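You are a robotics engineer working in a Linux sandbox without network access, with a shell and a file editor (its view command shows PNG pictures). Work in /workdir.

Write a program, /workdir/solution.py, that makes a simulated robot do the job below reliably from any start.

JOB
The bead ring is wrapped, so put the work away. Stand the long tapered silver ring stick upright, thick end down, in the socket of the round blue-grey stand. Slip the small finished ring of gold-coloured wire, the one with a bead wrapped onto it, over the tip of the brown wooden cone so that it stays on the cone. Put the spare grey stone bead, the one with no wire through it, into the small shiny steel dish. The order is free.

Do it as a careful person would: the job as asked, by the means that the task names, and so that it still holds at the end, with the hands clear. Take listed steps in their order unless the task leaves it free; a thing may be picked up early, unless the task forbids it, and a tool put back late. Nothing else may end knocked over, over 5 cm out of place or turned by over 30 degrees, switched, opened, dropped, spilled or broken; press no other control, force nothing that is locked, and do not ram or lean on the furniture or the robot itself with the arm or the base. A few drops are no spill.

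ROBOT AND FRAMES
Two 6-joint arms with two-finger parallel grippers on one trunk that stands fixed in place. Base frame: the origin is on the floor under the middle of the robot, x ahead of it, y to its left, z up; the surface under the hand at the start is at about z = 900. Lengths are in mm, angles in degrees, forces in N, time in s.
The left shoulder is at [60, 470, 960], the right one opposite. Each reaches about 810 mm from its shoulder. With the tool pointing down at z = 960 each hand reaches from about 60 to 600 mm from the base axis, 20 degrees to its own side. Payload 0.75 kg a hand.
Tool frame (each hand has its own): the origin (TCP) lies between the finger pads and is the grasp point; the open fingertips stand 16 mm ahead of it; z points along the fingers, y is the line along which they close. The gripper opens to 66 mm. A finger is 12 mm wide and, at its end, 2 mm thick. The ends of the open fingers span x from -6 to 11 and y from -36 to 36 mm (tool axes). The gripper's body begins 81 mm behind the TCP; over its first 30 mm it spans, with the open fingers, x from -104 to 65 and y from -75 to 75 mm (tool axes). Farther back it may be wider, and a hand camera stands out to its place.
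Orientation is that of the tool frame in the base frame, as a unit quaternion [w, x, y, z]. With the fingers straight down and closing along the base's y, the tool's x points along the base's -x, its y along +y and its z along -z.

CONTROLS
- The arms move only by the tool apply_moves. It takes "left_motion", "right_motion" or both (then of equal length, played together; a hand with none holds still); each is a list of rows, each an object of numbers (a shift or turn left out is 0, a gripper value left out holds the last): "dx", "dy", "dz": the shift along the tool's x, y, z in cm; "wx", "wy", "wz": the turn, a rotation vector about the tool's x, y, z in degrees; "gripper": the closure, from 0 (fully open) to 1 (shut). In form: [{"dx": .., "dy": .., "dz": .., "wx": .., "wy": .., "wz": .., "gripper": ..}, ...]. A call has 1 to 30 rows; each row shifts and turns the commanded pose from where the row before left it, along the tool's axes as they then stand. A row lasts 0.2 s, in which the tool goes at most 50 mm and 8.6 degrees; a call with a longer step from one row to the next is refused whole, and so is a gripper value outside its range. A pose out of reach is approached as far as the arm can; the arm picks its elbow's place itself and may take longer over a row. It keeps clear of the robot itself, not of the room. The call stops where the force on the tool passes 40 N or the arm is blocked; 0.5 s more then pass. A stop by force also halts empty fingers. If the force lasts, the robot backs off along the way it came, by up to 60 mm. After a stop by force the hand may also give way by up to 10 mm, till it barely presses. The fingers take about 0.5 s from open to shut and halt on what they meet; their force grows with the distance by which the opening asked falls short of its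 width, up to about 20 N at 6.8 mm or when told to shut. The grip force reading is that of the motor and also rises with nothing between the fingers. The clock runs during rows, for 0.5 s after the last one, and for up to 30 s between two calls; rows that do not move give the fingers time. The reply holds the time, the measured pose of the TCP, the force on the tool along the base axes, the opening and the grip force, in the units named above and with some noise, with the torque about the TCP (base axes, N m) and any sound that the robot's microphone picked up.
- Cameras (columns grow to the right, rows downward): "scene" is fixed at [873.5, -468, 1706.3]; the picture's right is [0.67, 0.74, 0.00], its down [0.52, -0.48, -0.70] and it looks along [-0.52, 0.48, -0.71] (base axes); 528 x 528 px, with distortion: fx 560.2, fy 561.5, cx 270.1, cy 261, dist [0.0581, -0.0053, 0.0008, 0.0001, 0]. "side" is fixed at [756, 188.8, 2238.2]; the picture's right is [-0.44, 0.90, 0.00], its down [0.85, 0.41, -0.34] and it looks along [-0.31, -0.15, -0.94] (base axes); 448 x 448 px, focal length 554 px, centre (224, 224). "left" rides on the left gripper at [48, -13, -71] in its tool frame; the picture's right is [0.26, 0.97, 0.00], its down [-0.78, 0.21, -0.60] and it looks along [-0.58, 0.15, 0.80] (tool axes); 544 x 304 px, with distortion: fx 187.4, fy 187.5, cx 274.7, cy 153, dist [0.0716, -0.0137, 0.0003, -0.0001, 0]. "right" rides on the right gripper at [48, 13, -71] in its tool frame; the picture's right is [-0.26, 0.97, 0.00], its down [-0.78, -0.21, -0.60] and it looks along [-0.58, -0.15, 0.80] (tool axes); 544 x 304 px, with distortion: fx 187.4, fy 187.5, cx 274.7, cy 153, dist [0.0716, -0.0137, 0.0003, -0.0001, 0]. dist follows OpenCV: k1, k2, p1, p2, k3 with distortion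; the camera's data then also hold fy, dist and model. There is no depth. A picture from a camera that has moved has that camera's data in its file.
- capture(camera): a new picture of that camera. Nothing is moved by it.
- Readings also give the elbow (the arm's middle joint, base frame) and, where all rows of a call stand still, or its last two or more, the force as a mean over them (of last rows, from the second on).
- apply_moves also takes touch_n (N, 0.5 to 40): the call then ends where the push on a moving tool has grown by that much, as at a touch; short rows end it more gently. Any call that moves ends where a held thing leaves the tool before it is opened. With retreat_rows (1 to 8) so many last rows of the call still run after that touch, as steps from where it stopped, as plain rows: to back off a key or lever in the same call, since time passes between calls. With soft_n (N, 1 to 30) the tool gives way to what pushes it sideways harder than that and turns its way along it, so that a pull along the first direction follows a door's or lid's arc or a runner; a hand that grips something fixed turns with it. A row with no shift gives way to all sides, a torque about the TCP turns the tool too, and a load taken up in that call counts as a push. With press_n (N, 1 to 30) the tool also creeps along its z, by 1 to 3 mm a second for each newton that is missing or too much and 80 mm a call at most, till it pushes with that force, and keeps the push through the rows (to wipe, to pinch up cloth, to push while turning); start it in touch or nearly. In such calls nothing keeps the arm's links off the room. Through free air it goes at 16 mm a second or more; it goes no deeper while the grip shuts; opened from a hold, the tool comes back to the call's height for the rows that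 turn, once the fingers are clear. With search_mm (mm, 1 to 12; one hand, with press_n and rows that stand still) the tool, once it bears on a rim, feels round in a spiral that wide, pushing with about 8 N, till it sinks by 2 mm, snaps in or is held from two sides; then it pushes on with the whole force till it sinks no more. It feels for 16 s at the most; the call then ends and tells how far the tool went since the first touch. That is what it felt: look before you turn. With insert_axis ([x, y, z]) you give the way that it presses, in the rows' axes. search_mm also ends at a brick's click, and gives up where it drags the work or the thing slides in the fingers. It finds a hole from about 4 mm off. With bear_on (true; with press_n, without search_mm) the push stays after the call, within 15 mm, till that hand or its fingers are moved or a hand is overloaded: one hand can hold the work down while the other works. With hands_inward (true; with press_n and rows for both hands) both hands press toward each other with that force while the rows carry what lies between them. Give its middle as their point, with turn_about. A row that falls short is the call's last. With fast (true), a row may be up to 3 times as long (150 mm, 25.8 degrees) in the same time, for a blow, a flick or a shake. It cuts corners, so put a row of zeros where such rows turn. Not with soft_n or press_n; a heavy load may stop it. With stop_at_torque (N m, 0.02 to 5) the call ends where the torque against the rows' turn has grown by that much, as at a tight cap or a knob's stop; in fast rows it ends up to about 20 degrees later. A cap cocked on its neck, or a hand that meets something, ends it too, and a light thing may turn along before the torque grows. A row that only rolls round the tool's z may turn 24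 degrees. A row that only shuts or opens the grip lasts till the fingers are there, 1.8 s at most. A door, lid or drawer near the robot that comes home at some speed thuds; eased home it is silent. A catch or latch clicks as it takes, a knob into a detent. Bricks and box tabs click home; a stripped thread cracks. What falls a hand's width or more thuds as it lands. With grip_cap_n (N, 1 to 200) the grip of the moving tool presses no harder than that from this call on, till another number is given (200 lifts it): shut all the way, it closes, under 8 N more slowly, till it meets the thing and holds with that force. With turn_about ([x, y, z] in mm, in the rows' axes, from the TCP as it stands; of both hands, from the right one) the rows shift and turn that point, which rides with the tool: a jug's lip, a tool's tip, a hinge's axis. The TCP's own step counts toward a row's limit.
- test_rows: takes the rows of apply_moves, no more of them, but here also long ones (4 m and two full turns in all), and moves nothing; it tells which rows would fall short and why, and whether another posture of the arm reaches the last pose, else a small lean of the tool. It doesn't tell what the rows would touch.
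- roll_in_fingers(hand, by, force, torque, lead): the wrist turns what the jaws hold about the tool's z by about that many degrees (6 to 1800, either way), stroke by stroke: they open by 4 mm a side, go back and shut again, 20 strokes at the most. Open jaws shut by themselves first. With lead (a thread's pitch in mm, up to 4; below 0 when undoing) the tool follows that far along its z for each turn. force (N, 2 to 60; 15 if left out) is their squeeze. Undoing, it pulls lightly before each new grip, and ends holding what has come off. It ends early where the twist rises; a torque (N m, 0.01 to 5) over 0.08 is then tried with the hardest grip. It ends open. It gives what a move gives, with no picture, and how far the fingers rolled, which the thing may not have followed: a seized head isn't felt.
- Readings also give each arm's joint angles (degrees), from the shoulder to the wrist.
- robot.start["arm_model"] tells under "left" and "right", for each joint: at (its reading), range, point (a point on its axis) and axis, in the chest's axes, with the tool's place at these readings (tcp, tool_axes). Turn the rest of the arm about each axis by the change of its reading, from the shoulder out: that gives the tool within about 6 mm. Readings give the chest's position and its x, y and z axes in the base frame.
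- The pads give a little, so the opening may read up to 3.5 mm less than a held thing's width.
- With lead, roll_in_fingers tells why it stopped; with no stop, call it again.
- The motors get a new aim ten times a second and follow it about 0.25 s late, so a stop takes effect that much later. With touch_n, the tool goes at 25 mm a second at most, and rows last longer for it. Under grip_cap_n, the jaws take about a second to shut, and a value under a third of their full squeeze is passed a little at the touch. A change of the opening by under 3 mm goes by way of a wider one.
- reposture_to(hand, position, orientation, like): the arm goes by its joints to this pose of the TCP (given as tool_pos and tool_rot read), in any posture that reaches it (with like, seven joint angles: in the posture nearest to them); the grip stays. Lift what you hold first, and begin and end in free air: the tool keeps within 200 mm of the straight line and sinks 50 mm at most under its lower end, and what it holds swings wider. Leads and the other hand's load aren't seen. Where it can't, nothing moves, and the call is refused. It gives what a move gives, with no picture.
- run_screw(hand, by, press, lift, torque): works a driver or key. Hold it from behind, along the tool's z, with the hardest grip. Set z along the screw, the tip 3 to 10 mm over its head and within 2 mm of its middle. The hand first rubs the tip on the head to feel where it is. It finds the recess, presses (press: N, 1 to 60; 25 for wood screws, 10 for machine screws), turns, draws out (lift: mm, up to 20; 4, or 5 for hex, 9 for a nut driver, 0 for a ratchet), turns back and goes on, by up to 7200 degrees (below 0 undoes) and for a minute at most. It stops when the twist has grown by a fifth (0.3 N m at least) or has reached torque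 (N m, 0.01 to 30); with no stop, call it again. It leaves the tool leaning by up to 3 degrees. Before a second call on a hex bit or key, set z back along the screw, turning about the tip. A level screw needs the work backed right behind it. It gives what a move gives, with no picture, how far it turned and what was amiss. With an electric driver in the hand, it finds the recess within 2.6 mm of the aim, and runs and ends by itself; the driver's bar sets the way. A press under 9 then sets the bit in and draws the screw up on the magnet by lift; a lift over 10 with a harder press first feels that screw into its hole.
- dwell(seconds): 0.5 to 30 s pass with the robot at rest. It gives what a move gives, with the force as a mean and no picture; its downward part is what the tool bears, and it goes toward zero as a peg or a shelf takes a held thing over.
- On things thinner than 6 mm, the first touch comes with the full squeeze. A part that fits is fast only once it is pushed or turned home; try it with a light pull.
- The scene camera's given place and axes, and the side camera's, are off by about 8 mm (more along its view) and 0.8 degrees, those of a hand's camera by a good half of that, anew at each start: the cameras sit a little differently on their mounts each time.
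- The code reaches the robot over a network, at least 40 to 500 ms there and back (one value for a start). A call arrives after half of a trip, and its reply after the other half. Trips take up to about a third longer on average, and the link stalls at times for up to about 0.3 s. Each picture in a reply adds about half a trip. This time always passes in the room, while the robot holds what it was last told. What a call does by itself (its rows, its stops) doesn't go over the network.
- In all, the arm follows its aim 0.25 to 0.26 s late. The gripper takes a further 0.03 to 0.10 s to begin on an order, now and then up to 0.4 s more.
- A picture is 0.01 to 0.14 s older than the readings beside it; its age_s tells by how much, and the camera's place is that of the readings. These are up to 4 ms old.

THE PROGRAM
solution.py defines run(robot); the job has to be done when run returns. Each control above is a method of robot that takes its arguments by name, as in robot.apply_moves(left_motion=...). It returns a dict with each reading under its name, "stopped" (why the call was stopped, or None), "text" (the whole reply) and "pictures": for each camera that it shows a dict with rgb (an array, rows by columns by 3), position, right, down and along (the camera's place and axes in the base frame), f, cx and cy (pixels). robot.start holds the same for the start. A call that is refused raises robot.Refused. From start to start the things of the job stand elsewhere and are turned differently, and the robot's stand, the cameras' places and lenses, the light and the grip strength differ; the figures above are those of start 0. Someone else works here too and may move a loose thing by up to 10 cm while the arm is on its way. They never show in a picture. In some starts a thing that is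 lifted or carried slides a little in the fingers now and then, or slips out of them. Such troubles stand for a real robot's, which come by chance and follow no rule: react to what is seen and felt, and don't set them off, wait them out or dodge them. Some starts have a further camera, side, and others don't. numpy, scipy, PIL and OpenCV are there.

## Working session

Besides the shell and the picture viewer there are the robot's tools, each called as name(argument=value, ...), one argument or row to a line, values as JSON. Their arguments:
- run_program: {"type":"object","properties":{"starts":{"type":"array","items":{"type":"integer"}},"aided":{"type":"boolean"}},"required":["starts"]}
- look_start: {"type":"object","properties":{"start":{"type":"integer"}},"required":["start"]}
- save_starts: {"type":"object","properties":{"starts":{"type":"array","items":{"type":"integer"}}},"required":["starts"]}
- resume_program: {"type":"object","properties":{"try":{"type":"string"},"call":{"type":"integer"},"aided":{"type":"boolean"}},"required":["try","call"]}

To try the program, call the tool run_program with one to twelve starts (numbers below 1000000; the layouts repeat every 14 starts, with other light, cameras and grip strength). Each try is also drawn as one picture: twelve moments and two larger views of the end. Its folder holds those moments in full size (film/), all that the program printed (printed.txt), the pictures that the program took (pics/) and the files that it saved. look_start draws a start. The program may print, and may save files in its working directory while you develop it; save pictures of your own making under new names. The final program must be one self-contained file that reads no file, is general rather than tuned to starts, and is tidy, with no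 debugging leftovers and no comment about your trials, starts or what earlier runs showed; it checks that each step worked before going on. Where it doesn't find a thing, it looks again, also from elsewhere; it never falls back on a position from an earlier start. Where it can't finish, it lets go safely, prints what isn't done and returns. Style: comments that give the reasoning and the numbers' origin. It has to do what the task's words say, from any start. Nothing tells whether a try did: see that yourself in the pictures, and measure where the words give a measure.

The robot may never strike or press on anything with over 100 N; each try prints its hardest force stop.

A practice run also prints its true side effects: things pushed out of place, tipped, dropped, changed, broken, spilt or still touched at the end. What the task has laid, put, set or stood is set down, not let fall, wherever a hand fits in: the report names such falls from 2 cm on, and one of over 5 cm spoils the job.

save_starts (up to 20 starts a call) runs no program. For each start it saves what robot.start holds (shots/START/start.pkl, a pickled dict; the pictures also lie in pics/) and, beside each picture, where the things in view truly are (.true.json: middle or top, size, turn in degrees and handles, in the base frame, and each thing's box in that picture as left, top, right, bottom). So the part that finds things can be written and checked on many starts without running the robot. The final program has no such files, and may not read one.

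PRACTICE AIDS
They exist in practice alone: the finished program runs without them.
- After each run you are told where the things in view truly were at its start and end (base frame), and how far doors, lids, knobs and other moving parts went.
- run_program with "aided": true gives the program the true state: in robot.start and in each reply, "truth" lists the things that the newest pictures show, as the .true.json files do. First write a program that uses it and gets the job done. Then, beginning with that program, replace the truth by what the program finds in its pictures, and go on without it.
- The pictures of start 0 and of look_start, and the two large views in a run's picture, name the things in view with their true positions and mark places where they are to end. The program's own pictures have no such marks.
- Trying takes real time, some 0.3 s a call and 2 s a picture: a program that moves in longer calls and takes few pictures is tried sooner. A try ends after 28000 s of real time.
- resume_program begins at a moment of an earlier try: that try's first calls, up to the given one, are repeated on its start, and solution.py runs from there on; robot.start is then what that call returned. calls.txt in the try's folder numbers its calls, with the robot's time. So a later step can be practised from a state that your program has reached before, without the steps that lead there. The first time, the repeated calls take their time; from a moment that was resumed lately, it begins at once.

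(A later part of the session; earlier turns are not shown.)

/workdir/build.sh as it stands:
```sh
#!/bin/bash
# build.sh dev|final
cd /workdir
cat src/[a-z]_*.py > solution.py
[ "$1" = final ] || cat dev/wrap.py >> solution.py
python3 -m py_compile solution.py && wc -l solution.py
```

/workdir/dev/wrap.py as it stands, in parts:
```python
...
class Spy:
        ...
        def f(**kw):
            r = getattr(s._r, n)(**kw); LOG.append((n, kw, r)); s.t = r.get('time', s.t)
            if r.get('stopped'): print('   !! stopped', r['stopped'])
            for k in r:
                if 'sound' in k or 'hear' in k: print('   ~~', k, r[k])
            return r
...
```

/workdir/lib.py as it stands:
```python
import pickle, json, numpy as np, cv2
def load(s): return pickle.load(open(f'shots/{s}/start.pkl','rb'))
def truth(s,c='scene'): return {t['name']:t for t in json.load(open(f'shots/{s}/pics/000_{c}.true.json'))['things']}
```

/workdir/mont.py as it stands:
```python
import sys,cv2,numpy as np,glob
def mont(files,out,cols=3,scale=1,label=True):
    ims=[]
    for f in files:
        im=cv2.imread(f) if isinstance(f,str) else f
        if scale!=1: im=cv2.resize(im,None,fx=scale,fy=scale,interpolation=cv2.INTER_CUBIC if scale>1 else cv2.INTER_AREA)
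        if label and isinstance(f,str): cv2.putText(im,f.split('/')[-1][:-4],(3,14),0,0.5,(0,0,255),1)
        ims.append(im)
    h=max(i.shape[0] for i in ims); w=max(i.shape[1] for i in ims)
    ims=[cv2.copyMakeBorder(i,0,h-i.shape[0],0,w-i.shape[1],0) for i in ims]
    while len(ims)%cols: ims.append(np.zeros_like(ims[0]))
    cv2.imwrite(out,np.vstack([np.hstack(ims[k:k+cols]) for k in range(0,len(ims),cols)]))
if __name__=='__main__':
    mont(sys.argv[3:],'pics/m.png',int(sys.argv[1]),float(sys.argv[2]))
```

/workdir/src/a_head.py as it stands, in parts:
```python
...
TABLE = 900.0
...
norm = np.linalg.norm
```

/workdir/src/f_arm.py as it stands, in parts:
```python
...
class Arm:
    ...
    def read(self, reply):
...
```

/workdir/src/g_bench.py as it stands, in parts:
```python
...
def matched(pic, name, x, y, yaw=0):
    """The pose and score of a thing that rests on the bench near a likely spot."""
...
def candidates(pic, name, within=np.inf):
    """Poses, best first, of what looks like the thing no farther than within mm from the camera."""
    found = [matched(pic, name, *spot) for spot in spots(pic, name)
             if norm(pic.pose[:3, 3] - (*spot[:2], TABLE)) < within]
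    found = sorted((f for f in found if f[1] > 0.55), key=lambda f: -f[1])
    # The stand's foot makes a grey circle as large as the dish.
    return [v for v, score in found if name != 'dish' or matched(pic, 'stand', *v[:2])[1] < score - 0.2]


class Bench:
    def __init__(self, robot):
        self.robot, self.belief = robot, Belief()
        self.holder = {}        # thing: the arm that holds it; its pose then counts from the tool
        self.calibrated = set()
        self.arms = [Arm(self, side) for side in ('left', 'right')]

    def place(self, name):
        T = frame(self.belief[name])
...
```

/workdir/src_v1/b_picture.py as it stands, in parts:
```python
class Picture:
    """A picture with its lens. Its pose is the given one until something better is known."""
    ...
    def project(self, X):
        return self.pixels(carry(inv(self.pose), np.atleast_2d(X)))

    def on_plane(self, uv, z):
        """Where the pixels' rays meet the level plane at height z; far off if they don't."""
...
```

```bash
cd /workdir; python3 - <<'E'
p='/workdir/src/g_bench.py'; s=open(p).read()
old=s[s.index("    # The stand's foot makes a grey circle"):s.index("class Bench:")]
new='''    if name == 'dish':  # the stand's foot makes a grey circle of the same size, only lower down
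        feet = [pic.on_plane(pic.project(v[:3] + (0, 0, 29))[0], TABLE + 10) for v, _ in found]
        found = [f for f, X in zip(found, feet) if matched(pic, 'stand', *X[:2])[1] < min(0.55, f[1] - 0.2)]
    return [v for v, _ in found]


'''
s=s.replace(old,new); open(p,'w').write(s)
E
cat > t15.py <<'E'
exec(open('rp.py').read().split("if __name__")[0])
import lib, time
TN=dict(stand='ring stick stand',cone='ring cone',dish='weighing dish',stick='ring stick',bead='stone bead')
for s in range(int(sys.argv[1]),int(sys.argv[2])):
    st=lib.load(s); tr={}
    for c in st['pictures']: tr.update(lib.truth(s,c))
    for cam in ('scene','side'):
        if cam not in st['pictures']: continue
        pic=Picture(st['pictures'][cam]); out=[]
        for n,t in TN.items():
            C=candidates(pic,n)
            def e(t): 
                if t not in tr: return '?'
                X=np.array(tr[t].get('centre',tr[t].get('top')))[:2]-((35,0) if n=='stick' else 0)
                d=[norm(v[:2]-X)+(100*(abs(v[5])>90) if n=='stick' else 0) for v in C]
                return f'{int(np.argmin(d))}:{min(d):.0f}' if d and min(d)<45 else 'MISS'
            out.append(f"{n}[{len(C)}] {e(t)}"+(' ring '+e('wrapped bead ring') if n=='bead' else ''))
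        print(s,cam,' | '.join(out),flush=True)
E
(timeout 560 python3 t15.py 0 20 > /tmp/a.txt 2>&1 & timeout 560 python3 t15.py 20 40 > /tmp/b.txt 2>&1; wait); cat /tmp/a.txt /tmp/b.txt | head -90
```

```text
0 scene stand[1] 0:4 | cone[1] 0:4 | dish[1] 0:7 | stick[1] 0:11 | bead[2] 0:7 ring 1:12
0 side stand[1] 0:11 | cone[1] 0:11 | dish[1] 0:11 | stick[2] 0:12 | bead[2] 0:13 ring 1:12
1 scene stand[1] 0:18 | cone[1] 0:18 | dish[1] 0:20 | stick[1] 0:17 | bead[1] 0:21 ring MISS
1 side stand[1] 0:12 | cone[1] 0:12 | dish[1] 0:12 | stick[1] 0:14 | bead[1] 0:12 ring MISS
2 scene stand[1] 0:19 | cone[1] 0:20 | dish[2] 1:20 | stick[1] 0:21 | bead[1] 0:19 ring MISS
2 side stand[1] 0:9 | cone[1] 0:9 | dish[1] 0:11 | stick[2] 0:12 | bead[3] 0:10 ring 2:17
3 scene stand[1] 0:11 | cone[1] 0:10 | dish[1] 0:14 | stick[3] 0:13 | bead[2] 0:14 ring MISS
3 side stand[1] 0:9 | cone[1] 0:8 | dish[2] 0:9 | stick[1] 0:10 | bead[2] 0:10 ring MISS
4 scene stand[1] 0:22 | cone[1] 0:32 | dish[1] 0:15 | stick[1] 0:26 | bead[2] 0:18 ring 1:37
4 side stand[1] 0:8 | cone[1] 0:8 | dish[2] 0:11 | stick[2] 0:8 | bead[4] 0:10 ring 1:18
5 scene stand[1] 0:25 | cone[1] 0:25 | dish[1] 0:20 | stick[2] 0:24 | bead[3] 0:28 ring 1:34
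5 side stand[1] 0:1 | cone[1] 0:2 | dish[1] 0:2 | stick[2] 0:3 | bead[1] 0:2 ring MISS
6 scene stand[1] 0:4 | cone[1] 0:2 | dish[1] 0:2 | stick[1] 0:1 | bead[2] 0:3 ring MISS
6 side stand[2] 0:9 | cone[1] 0:9 | dish[1] 0:11 | stick[1] 0:9 | bead[3] 0:10 ring 1:14
7 scene stand[1] 0:14 | cone[1] 0:15 | dish[1] 0:14 | stick[1] 0:10 | bead[2] 0:10 ring MISS
7 side stand[1] 0:3 | cone[1] 0:4 | dish[1] 0:5 | stick[2] 0:6 | bead[2] 0:5 ring 1:11
8 scene stand[1] 0:27 | cone[1] 0:31 | dish[1] 0:25 | stick[1] 0:22 | bead[1] 0:25 ring MISS
8 side stand[2] 0:1 | cone[1] 0:1 | dish[1] 0:6 | stick[2] 0:4 | bead[3] 0:3 ring 2:12
9 scene stand[1] 0:8 | cone[1] 0:9 | dish[2] 1:8 | stick[1] 0:11 | bead[3] 0:10 ring 1:19
9 side stand[1] 0:10 | cone[1] 0:9 | dish[3] 0:11 | stick[2] 0:8 | bead[2] 0:9 ring MISS
10 scene stand[1] 0:6 | cone[1] 0:4 | dish[1] 0:5 | stick[2] 0:7 | bead[2] 0:5 ring 1:8
10 side stand[2] 0:10 | cone[1] 0:10 | dish[1] MISS | stick[2] 0:12 | bead[1] 0:10 ring MISS
11 scene stand[1] 0:18 | cone[1] 0:23 | dish[1] 0:29 | stick[1] 0:16 | bead[2] 0:20 ring 1:30
11 side stand[1] 0:8 | cone[1] 0:8 | dish[1] 0:8 | stick[2] 0:4 | bead[2] 0:6 ring MISS
12 scene stand[1] 0:20 | cone[1] 0:21 | dish[1] 0:14 | stick[3] 0:14 | bead[1] 0:15 ring MISS
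12 side stand[1] 0:7 | cone[1] 0:8 | dish[1] 0:10 | stick[2] 0:9 | bead[1] MISS ring MISS
13 scene stand[1] 0:7 | cone[1] 0:5 | dish[1] 0:3 | stick[1] 0:2 | bead[1] 0:6 ring MISS
13 side stand[1] 0:13 | cone[1] 0:12 | dish[1] 0:16 | stick[2] 0:15 | bead[3] 0:16 ring 2:25
14 scene stand[1] 0:9 | cone[1] 0:12 | dish[1] 0:6 | stick[1] 0:11 | bead[2] 0:7 ring 1:16
14 side stand[3] 0:8 | cone[1] 0:7 | dish[1] MISS | stick[1] 0:7 | bead[1] MISS ring 0:2
15 scene stand[1] 0:11 | cone[1] 0:9 | dish[1] 0:13 | stick[4] 0:9 | bead[3] 0:14 ring MISS
15 side stand[2] 0:6 | cone[1] 0:6 | dish[1] 0:7 | stick[2] 0:5 | bead[2] 0:6 ring 1:13
16 scene stand[1] 0:14 | cone[1] 0:13 | dish[1] 0:11 | stick[1] 0:14 | bead[2] 0:17 ring 1:30
16 side stand[1] 0:12 | cone[1] 0:10 | dish[1] 0:13 | stick[2] 0:15 | bead[4] 0:14 ring 1:18
17 scene stand[1] 0:20 | cone[1] 0:19 | dish[1] 0:22 | stick[1] 0:17 | bead[1] 0:23 ring MISS
17 side stand[2] 0:6 | cone[1] 0:6 | dish[0] MISS | stick[2] 0:8 | bead[2] 0:9 ring MISS
18 scene stand[2] 0:6 | cone[1] 0:5 | dish[1] 0:7 | stick[1] 0:3 | bead[3] 0:3 ring 1:9
18 side stand[1] 0:9 | cone[1] 0:10 | dish[1] 0:9 | stick[2] 0:10 | bead[2] 0:8 ring 1:10
19 scene stand[1] 0:10 | cone[1] 0:8 | dish[1] 0:12 | stick[1] 0:12 | bead[3] 0:9 ring 2:16
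19 side stand[1] 0:10 | cone[1] 0:9 | dish[2] 0:17 | stick[2] 0:10 | bead[2] 0:13 ring 1:18
20 scene stand[1] 0:10 | cone[1] 0:10 | dish[1] 0:7 | stick[1] 0:9 | bead[1] 0:9 ring MISS
20 side stand[1] 0:9 | cone[1] 0:9 | dish[1] 0:5 | stick[2] 0:6 | bead[3] 0:6 ring 2:15
21 scene stand[1] 0:16 | cone[1] 0:14 | dish[1] 0:14 | stick[4] 0:15 | bead[2] ? ring 1:11
21 side stand[1] 0:2 | cone[1] 0:4 | dish[1] 0:1 | stick[3] 0:5 | bead[2] ? ring MISS
22 scene stand[1] 0:17 | cone[1] 0:16 | dish[1] 0:20 | stick[1] 0:15 | bead[1] ? ring MISS
22 side stand[1] 0:13 | cone[1] 0:15 | dish[2] 1:12 | stick[2] 0:16 | bead[1] ? ring MISS
23 scene stand[1] 0:9 | cone[1] 0:11 | dish[1] 0:2 | stick[1] 0:5 | bead[2] 0:6 ring 1:2
23 side stand[1] 0:7 | cone[1] 0:7 | dish[3] 0:6 | stick[2] 0:6 | bead[1] 0:6 ring MISS
24 scene stand[1] 0:8 | cone[1] 0:8 | dish[1] 0:17 | stick[2] 0:14 | bead[2] 0:14 ring 1:4
24 side stand[1] 0:17 | cone[1] 0:17 | dish[1] 0:14 | stick[2] 0:18 | bead[2] 0:16 ring MISS
25 scene stand[1] 0:12 | cone[1] 0:14 | dish[1] 0:20 | stick[2] 0:13 | bead[1] 0:15 ring MISS
25 side stand[1] 0:14 | cone[1] 0:15 | dish[1] 0:14 | stick[3] 0:16 | bead[2] 0:14 ring MISS
26 scene stand[1] 0:20 | cone[1] 0:16 | dish[1] 0:10 | stick[1] 0:14 | bead[2] 0:19 ring 1:15
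26 side stand[1] 0:7 | cone[1] 0:8 | dish[1] 0:7 | stick[2] 0:5 | bead[2] 0:8 ring MISS
27 scene stand[1] 0:16 | cone[1] 0:12 | dish[1] 0:9 | stick[1] 0:8 | bead[1] 0:14 ring MISS
27 side stand[1] 0:3 | cone[1] 0:4 | dish[1] 0:3 | stick[2] 0:4 | bead[1] 0:2 ring MISS
28 scene stand[1] 0:19 | cone[1] 0:19 | dish[1] 0:16 | stick[1] 0:10 | bead[2] 1:14 ring 0:21
28 side stand[2] 0:12 | cone[1] 0:13 | dish[2] 0:10 | stick[1] 0:7 | bead[1] 0:12 ring MISS
29 scene stand[1] 0:23 | cone[1] 0:25 | dish[1] 0:33 | stick[2] 0:28 | bead[1] 0:38 ring MISS
29 side stand[1] 0:9 | cone[1] 0:9 | dish[2] 0:10 | stick[2] 0:11 | bead[3] 0:11 ring 2:10
30 scene stand[1] 0:4 | cone[1] 0:9 | dish[1] 0:10 | stick[1] 0:10 | bead[2] 0:9 ring 1:5
30 side stand[1] 0:7 | cone[1] 0:8 | dish[2] 0:8 | stick[2] 0:6 | bead[2] 0:6 ring 1:16
31 scene stand[1] 0:17 | cone[1] 0:25 | dish[1] 0:11 | stick[1] 0:18 | bead[3] 0:19 ring 1:33
31 side stand[1] 0:6 | cone[1] 0:5 | dish[1] 0:3 | stick[2] 0:4 | bead[2] 0:3 ring MISS
32 scene stand[1] 0:7 | cone[1] 0:8 | dish[1] 0:21 | stick[1] 0:19 | bead[2] 0:25 ring 1:6
32 side stand[2] 0:4 | cone[1] 0:3 | dish[1] 0:3 | stick[1] 0:6 | bead[2] 0:4 ring 1:11
33 scene stand[1] 0:1 | cone[1] 0:1 | dish[1] 0:1 | stick[1] 0:2 | bead[2] 0:1 ring 1:11
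33 side stand[1] 0:10 | cone[1] 0:10 | dish[2] 0:9 | stick[2] 0:6 | bead[2] 0:10 ring 1:13
34 scene stand[1] 0:10 | cone[1] 0:12 | dish[1] 0:2 | stick[1] 0:2 | bead[2] 0:9 ring 1:15
34 side stand[1] 0:0 | cone[1] 0:1 | dish[1] 0:2 | stick[2] 0:4 | bead[3] 0:2 ring 2:8
35 scene stand[1] 0:16 | cone[1] 0:16 | dish[1] 0:10 | stick[1] 0:11 | bead[2] 0:10 ring 1:18
35 side stand[1] 0:11 | cone[1] 0:11 | dish[3] 0:12 | stick[2] 0:10 | bead[2] 0:11 ring 1:9
36 scene stand[1] 0:12 | cone[1] 0:11 | dish[1] 0:13 | stick[1] 0:12 | bead[1] ? ring MISS
36 side stand[2] 0:6 | cone[1] 0:7 | dish[1] 0:8 | stick[2] 0:9 | bead[1] ? ring MISS
37 scene stand[1] 0:16 | cone[1] 0:14 | dish[1] 0:15 | stick[1] 0:6 | bead[2] 0:10 ring 1:21
37 side stand[1] 0:5 | cone[1] 0:6 | dish[2] 0:7 | stick[2] 0:8 | bead[3] 0:9 ring MISS
38 scene stand[1] 0:15 | cone[1] 0:16 | dish[1] 0:6 | stick[1] 0:6 | bead[1] 0:10 ring MISS
38 side stand[2] 0:6 | cone[1] 0:6 | dish[1] MISS | stick[2] 0:6 | bead[2] 0:7 ring MISS
39 scene stand[1] 0:8 | cone[1] 0:8 | dish[1] 0:22 | stick[1] 0:14 | bead[2] 0:17 ring 1:8
39 side stand[1] 0:5 | cone[1] 0:4 | dish[1] 0:6 | stick[2] 0:3 | bead[3] 0:4 ring MISS
```

```bash
cd /workdir; ./build.sh dev
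```

```text
1376 solution.py
```

run_program(
  starts=[0,1],
  aided=true,
)

```text
start 0: the program ran to its end; ended at 316 s after 108 calls; force stops 0; side effects: none; picture: runs/010_start0/film.png
truly, at the start (base frame, mm): stone bead middle [255.0, -116.0, 903.0], turned -6.0 degrees; weighing dish middle [457.0, -153.0, 915.0], turned 130.0 degrees; wrapped bead ring middle [317.0, 301.0, 904.0], turned 0.0 degrees; ring cone middle [420.0, 323.0, 939.0], turned -112.0 degrees; ring stick middle [645.0, 39.0, 910.0], turned -90.0 degrees; ring stick stand socket top [360.0, 180.0, 912.0], turned -90.0 degrees; ring stick stand middle [360.0, 180.0, 930.0], turned -90.0 degrees
truly, at the end (base frame, mm): stone bead middle [457.0, -151.0, 907.0], turned 38.0 degrees; weighing dish middle [457.0, -153.0, 915.0], turned 130.0 degrees; wrapped bead ring middle [417.0, 324.0, 942.0], turned 171.0 degrees; ring cone middle [420.0, 323.0, 939.0], turned -112.0 degrees; ring stick middle [360.0, 180.0, 1057.0], turned -142.0 degrees; ring stick stand socket top [360.0, 180.0, 912.0], turned -90.0 degrees; ring stick stand middle [360.0, 180.0, 930.0], turned -90.0 degrees; steel bench block middle [630.0, 600.0, 909.0], turned -82.0 degrees
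truly, parts that move: measuring drawer slides from 0 (shut) to 340 (open) mm: 0 at the start, 0 to 0 on the way, 0 at the end; chain-nose pliers handle turns from 34 (shut) to 0 (open) degrees: 34 at the start, 34 to 34 on the way, 34 at the end; wire nippers handle turns from 20 (shut) to 0 (open) degrees: 20 at the start, 20 to 20 on the way, 20 at the end
     to=[ 350.  188. 1020.] err=[ 0.4 -0.3  3.1] res=[-0.1 -0.5 -0.2 -0.2  0.3 -0.2] sag=[ 0.1 -0.5 -0.1  0.6  0.  -0.4] f=[-0. -2. -6.] gap=21.9
  LOOK 101 r ('stand', 'stick') ok 1.2s stand:0.74 [m0 d0.3 n93 r0.22] cone:0.36 raised_stick:0.78 [m3 d1.2 n118 r0.52]
   OFFSET [  1.35   0.71 -49.38] axis [-0.08 -0.01 57.3 ] held [   2.55   -0.02   14.49 -180.     -3.5   180.02] stand [359.88 177.26 900.21]
102 l t=294 put_stick<attempt      to=[ 351.  188. 1023.] err=[-0.   0.2 -0.5] res=[ 0.3 -0.1  0.   0.6  0.2 -0.2] sag=[ 0.1 -0.5 -0.1  0.6  0.  -0.4] f=[  2.  -2. -11.] gap=21.9
103 l GRIP (66,) gap=66.0 gf=0.1 tip=[ 362.8  176.7 1021.9]
104 l t=299 line<put_stick         to=[ 300.  237. 1020.] err=[1.  1.4 6.8] res=[-0.  -1.  -0.2  0.4  0.2 -0.4] sag=[ 0.1  0.1  0.   0.3 -0.1 -0.2] f=[ 2. -0. -1.] gap=66.0
105 l t=306 travel<park            to=[ 300.  470. 1150.] err=[ 0.2  0.6 -3.1] res=[-1.1  0.3  0.4  1.2 -0.  -1.2] sag=[ 0.7 -0.  -0.2 -0.3 -0.1  0.4] f=[ 1. -1. -1.] gap=66.0
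106 r t=309 travel<watch           to=[ 316.   82. 1050.] err=[ 0.6  0.6 -4.8] res=[-0.   0.3  0.3  0.1 -0.2 -0. ] sag=[-0.1 -1.5 -0.2  0.6 -0.1 -0.1] f=[ 9. 19.  6.] gap=65.6
  LOOK 107 r ('stand',) ok 1.0s stand:0.79 [m0 d0.1 n93 r0.20] cone:0.45 cone*:0.45
   FINDS [-3.85  4.18 -1.92  0.   -0.45 -0.33] 0.81
   STANDS [-3.85  4.18 -1.92  0.   -0.45 -0.33] 0.8063239775251008
108 r t=316 travel<park            to=[ 300. -470. 1150.] err=[-3.9  1.5  8.3] res=[-0.1 -1.2 -0.7  0.6  0.3 -0.4] sag=[-0.  -0.9  0.2  0.3 -0.3  0.1] f=[1. 0. 3.] gap=65.6
left mount [-0.33  2.8  -1.25 -0.07  0.11  0.04] [0.29 0.28 0.42 0.12 0.15 0.11]
left offsets [-0.44  0.27 -0.29  1.7   0.41 -1.55] [0.14 0.16 0.22 0.15 0.17 0.24]
left play [-0.  0. -0.  0.  0.  0.] [0.12 0.2  0.2  0.35 0.35 0.45]
right mount [ 2.23 -1.27  4.22 -0.17 -0.13  0.31] [0.43 0.38 0.44 0.19 0.24 0.11]
right offsets [ 0.68  0.04 -0.1  -2.23  0.48 -2.  ] [0.14 0.25 0.37 0.26 0.29 0.36]
right play [ 0.  0.  0. -0.  0.  0.] [0.12 0.2  0.2  0.35 0.35 0.45]
stand [359.88 177.32 900.21   0.     0.     0.  ] [1.22 1.33 0.2  0.   0.   0.  ]
cone [419.98 321.09 899.87  -0.     0.     0.  ] [0.98 1.04 0.24 0.   0.   0.  ]
stick [ 361.1   178.17 1020.99 -119.85  -89.95   76.01] [0. 0. 0. 0. 0. 0.]
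dish [ 455.77 -155.15  899.91    0.      0.      0.  ] [1.36 1.31 0.29 0.   0.   0.  ]
bead [ 456.11 -155.59  912.21    0.22   -0.31   37.75] [0. 0. 0. 0. 0. 0.]
ring [409.41 325.56 952.97  -1.12  -7.34 161.97] [0. 0. 0. 0. 0. 0.]
CPU 59.0117348

start 1: the program ran to its end; ended at 305 s after 117 calls; force stops 0; side effects: none; picture: runs/010_start1/film.png
truly, at the start (base frame, mm): stone bead middle [285.0, -406.0, 903.0], turned -43.0 degrees; weighing dish middle [469.0, -376.0, 915.0], turned -32.0 degrees; wrapped bead ring middle [369.0, 69.0, 904.0], turned -59.0 degrees; ring cone middle [436.0, 23.0, 939.0], turned -106.0 degrees; ring stick middle [645.0, -211.0, 910.0], turned -90.0 degrees; ring stick stand socket top [360.0, -70.0, 912.0], turned -90.0 degrees; ring stick stand middle [360.0, -70.0, 930.0], turned -90.0 degrees; rawhide mallet middle [563.0, 541.0, 919.0], turned 86.0 degrees; steel bench block middle [630.0, 350.0, 909.0], turned -82.0 degrees
truly, at the end (base frame, mm): weighing dish middle [469.0, -376.0, 915.0], turned -32.0 degrees; wrapped bead ring middle [433.0, 25.0, 942.0], turned 141.0 degrees; ring cone middle [436.0, 23.0, 939.0], turned -107.0 degrees; ring stick middle [360.0, -70.0, 1057.0], turned -44.0 degrees; ring stick stand socket top [360.0, -70.0, 912.0], turned -90.0 degrees; rawhide mallet middle [563.0, 541.0, 919.0], turned 86.0 degrees; steel bench block middle [630.0, 350.0, 909.0], turned -82.0 degrees
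truly, parts that move: measuring drawer slides from 0 (shut) to 340 (open) mm: 0 at the start, 0 to 0 on the way, 0 at the end; chain-nose pliers handle turns from 34 (shut) to 0 (open) degrees: 34 at the start, 34 to 34 on the way, 34 at the end; wire nippers handle turns from 20 (shut) to 0 (open) degrees: 20 at the start, 20 to 20 on the way, 20 at the end
023.] err=[ 1.9 -2.6  2.1] res=[-0.3 -0.3  0.2  0.1 -0.2 -0.7] sag=[ 0.2 -0.6 -0.   0.5 -0.8  0.1] f=[ 1. -1. -5.] gap=21.5
  LOOK 110 l ('stand', 'stick') ok 0.8s stand:0.80 [m0 d0.2 n96 r0.29] cone:0.88 [m0 d0.1 n81 r0.28] raised_stick:0.73 [m5 d1.7 n116 r0.58]
   OFFSET [  3.74  -3.9  -50.96] axis [-0.57  0.3  57.3 ] held [   5.71    3.73   13.1   179.62   -4.43 -183.86] stand [363.45 -69.03 900.05]
111 r t=285 put_stick<attempt      to=[ 360.  -85. 1024.] err=[ 0.4 -0.2  0. ] res=[-0.1  0.   0.  -0.1  0.   0. ] sag=[ 0.2 -0.6 -0.   0.5 -0.8  0.1] f=[ 3.  5. -3.] gap=21.5
112 r GRIP (66,) gap=66.0 gf=0.1 tip=[ 370.9  -72.3 1022. ]
113 r t=290 line<put_stick         to=[ 318. -140. 1019.] err=[ 0.2 -0.4  5.6] res=[ 0.1 -0.4 -0.1  0.4 -0.6 -0.3] sag=[ 0.1 -0.4  0.   0.3 -0.4  0.3] f=[4. 4. 2.] gap=66.0
114 r t=296 travel<park            to=[ 302. -471. 1150.] err=[0.6 0.9 1.6] res=[-0.1 -0.4  0.   0.5 -0.5 -0.3] sag=[ 0.2 -0.1  0.  -0.1 -0.1  0.5] f=[2. 0. 3.] gap=66.0
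115 l t=299 travel<watch           to=[ 312.   22. 1050.] err=[0.5 0.6 0. ] res=[-0.  -0.  -0.  -0.1  0.2  0.2] sag=[-0.2 -1.2  0.1  0.7 -0.3 -0.3] f=[-2.  2. -6.] gap=65.6
  LOOK 116 l ('stand',) ok 0.7s stand:0.79 [m0 d0.6 n94 r0.32] cone:0.86 [m1 d0.6 n80 r0.33]
   FINDS [ 1.31  4.4   3.22  0.    1.16 -2.53] 0.79
   STANDS [ 1.31  4.4   3.22  0.    1.16 -2.53] 0.7888726691182457
117 l t=305 travel<park            to=[ 300.  470. 1150.] err=[-3.  -3.   3.6] res=[ 0.2 -1.1  0.2  0.6 -0.2 -0. ] sag=[-0.3 -0.6 -0.   0.3 -0.2 -0.3] f=[-0. -0. -1.] gap=65.6
left mount [ 0.44  2.56  2.44 -0.2  -0.33  0.17] [0.44 0.41 0.45 0.23 0.24 0.12]
left offsets [-0.51 -0.06  0.07  1.51 -1.17 -1.51] [0.17 0.24 0.36 0.27 0.34 0.41]
left play [-0.  0.  0.  0.  0. -0.] [0.12 0.2  0.2  0.35 0.35 0.45]
right mount [ 0.36 -3.38  1.95  0.8  -0.36 -0.26] [0.44 0.37 0.42 0.22 0.24 0.11]
right offsets [-0.64 -0.8   0.7   2.64 -1.52  2.73] [0.17 0.22 0.31 0.22 0.25 0.32]
right play [-0. -0.  0.  0.  0.  0.] [0.12 0.2  0.2  0.35 0.35 0.45]
cone [440.38  22.79 900.    -0.    -0.     0.  ] [1.42 1.24 0.25 0.   0.   0.  ]
stand [363.57 -69.29 900.05  -0.    -0.     0.  ] [1.54 1.23 0.25 0.   0.   0.  ]
stick [ 365.95  -72.37 1019.08  -98.1   -89.25  149.9 ] [0. 0. 0. 0. 0. 0.]
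dish [ 468.79 -374.36  900.01    0.      0.      0.  ] [1.62 1.49 0.29 0.   0.   0.  ]
bead [ 471.73 -372.35  910.15   -0.13    0.11   13.29] [0. 0. 0. 0. 0. 0.]
ring [428.66  30.16 950.17   6.15  18.67 144.14] [0. 0. 0. 0. 0. 0.]
CPU 59.668867273
```

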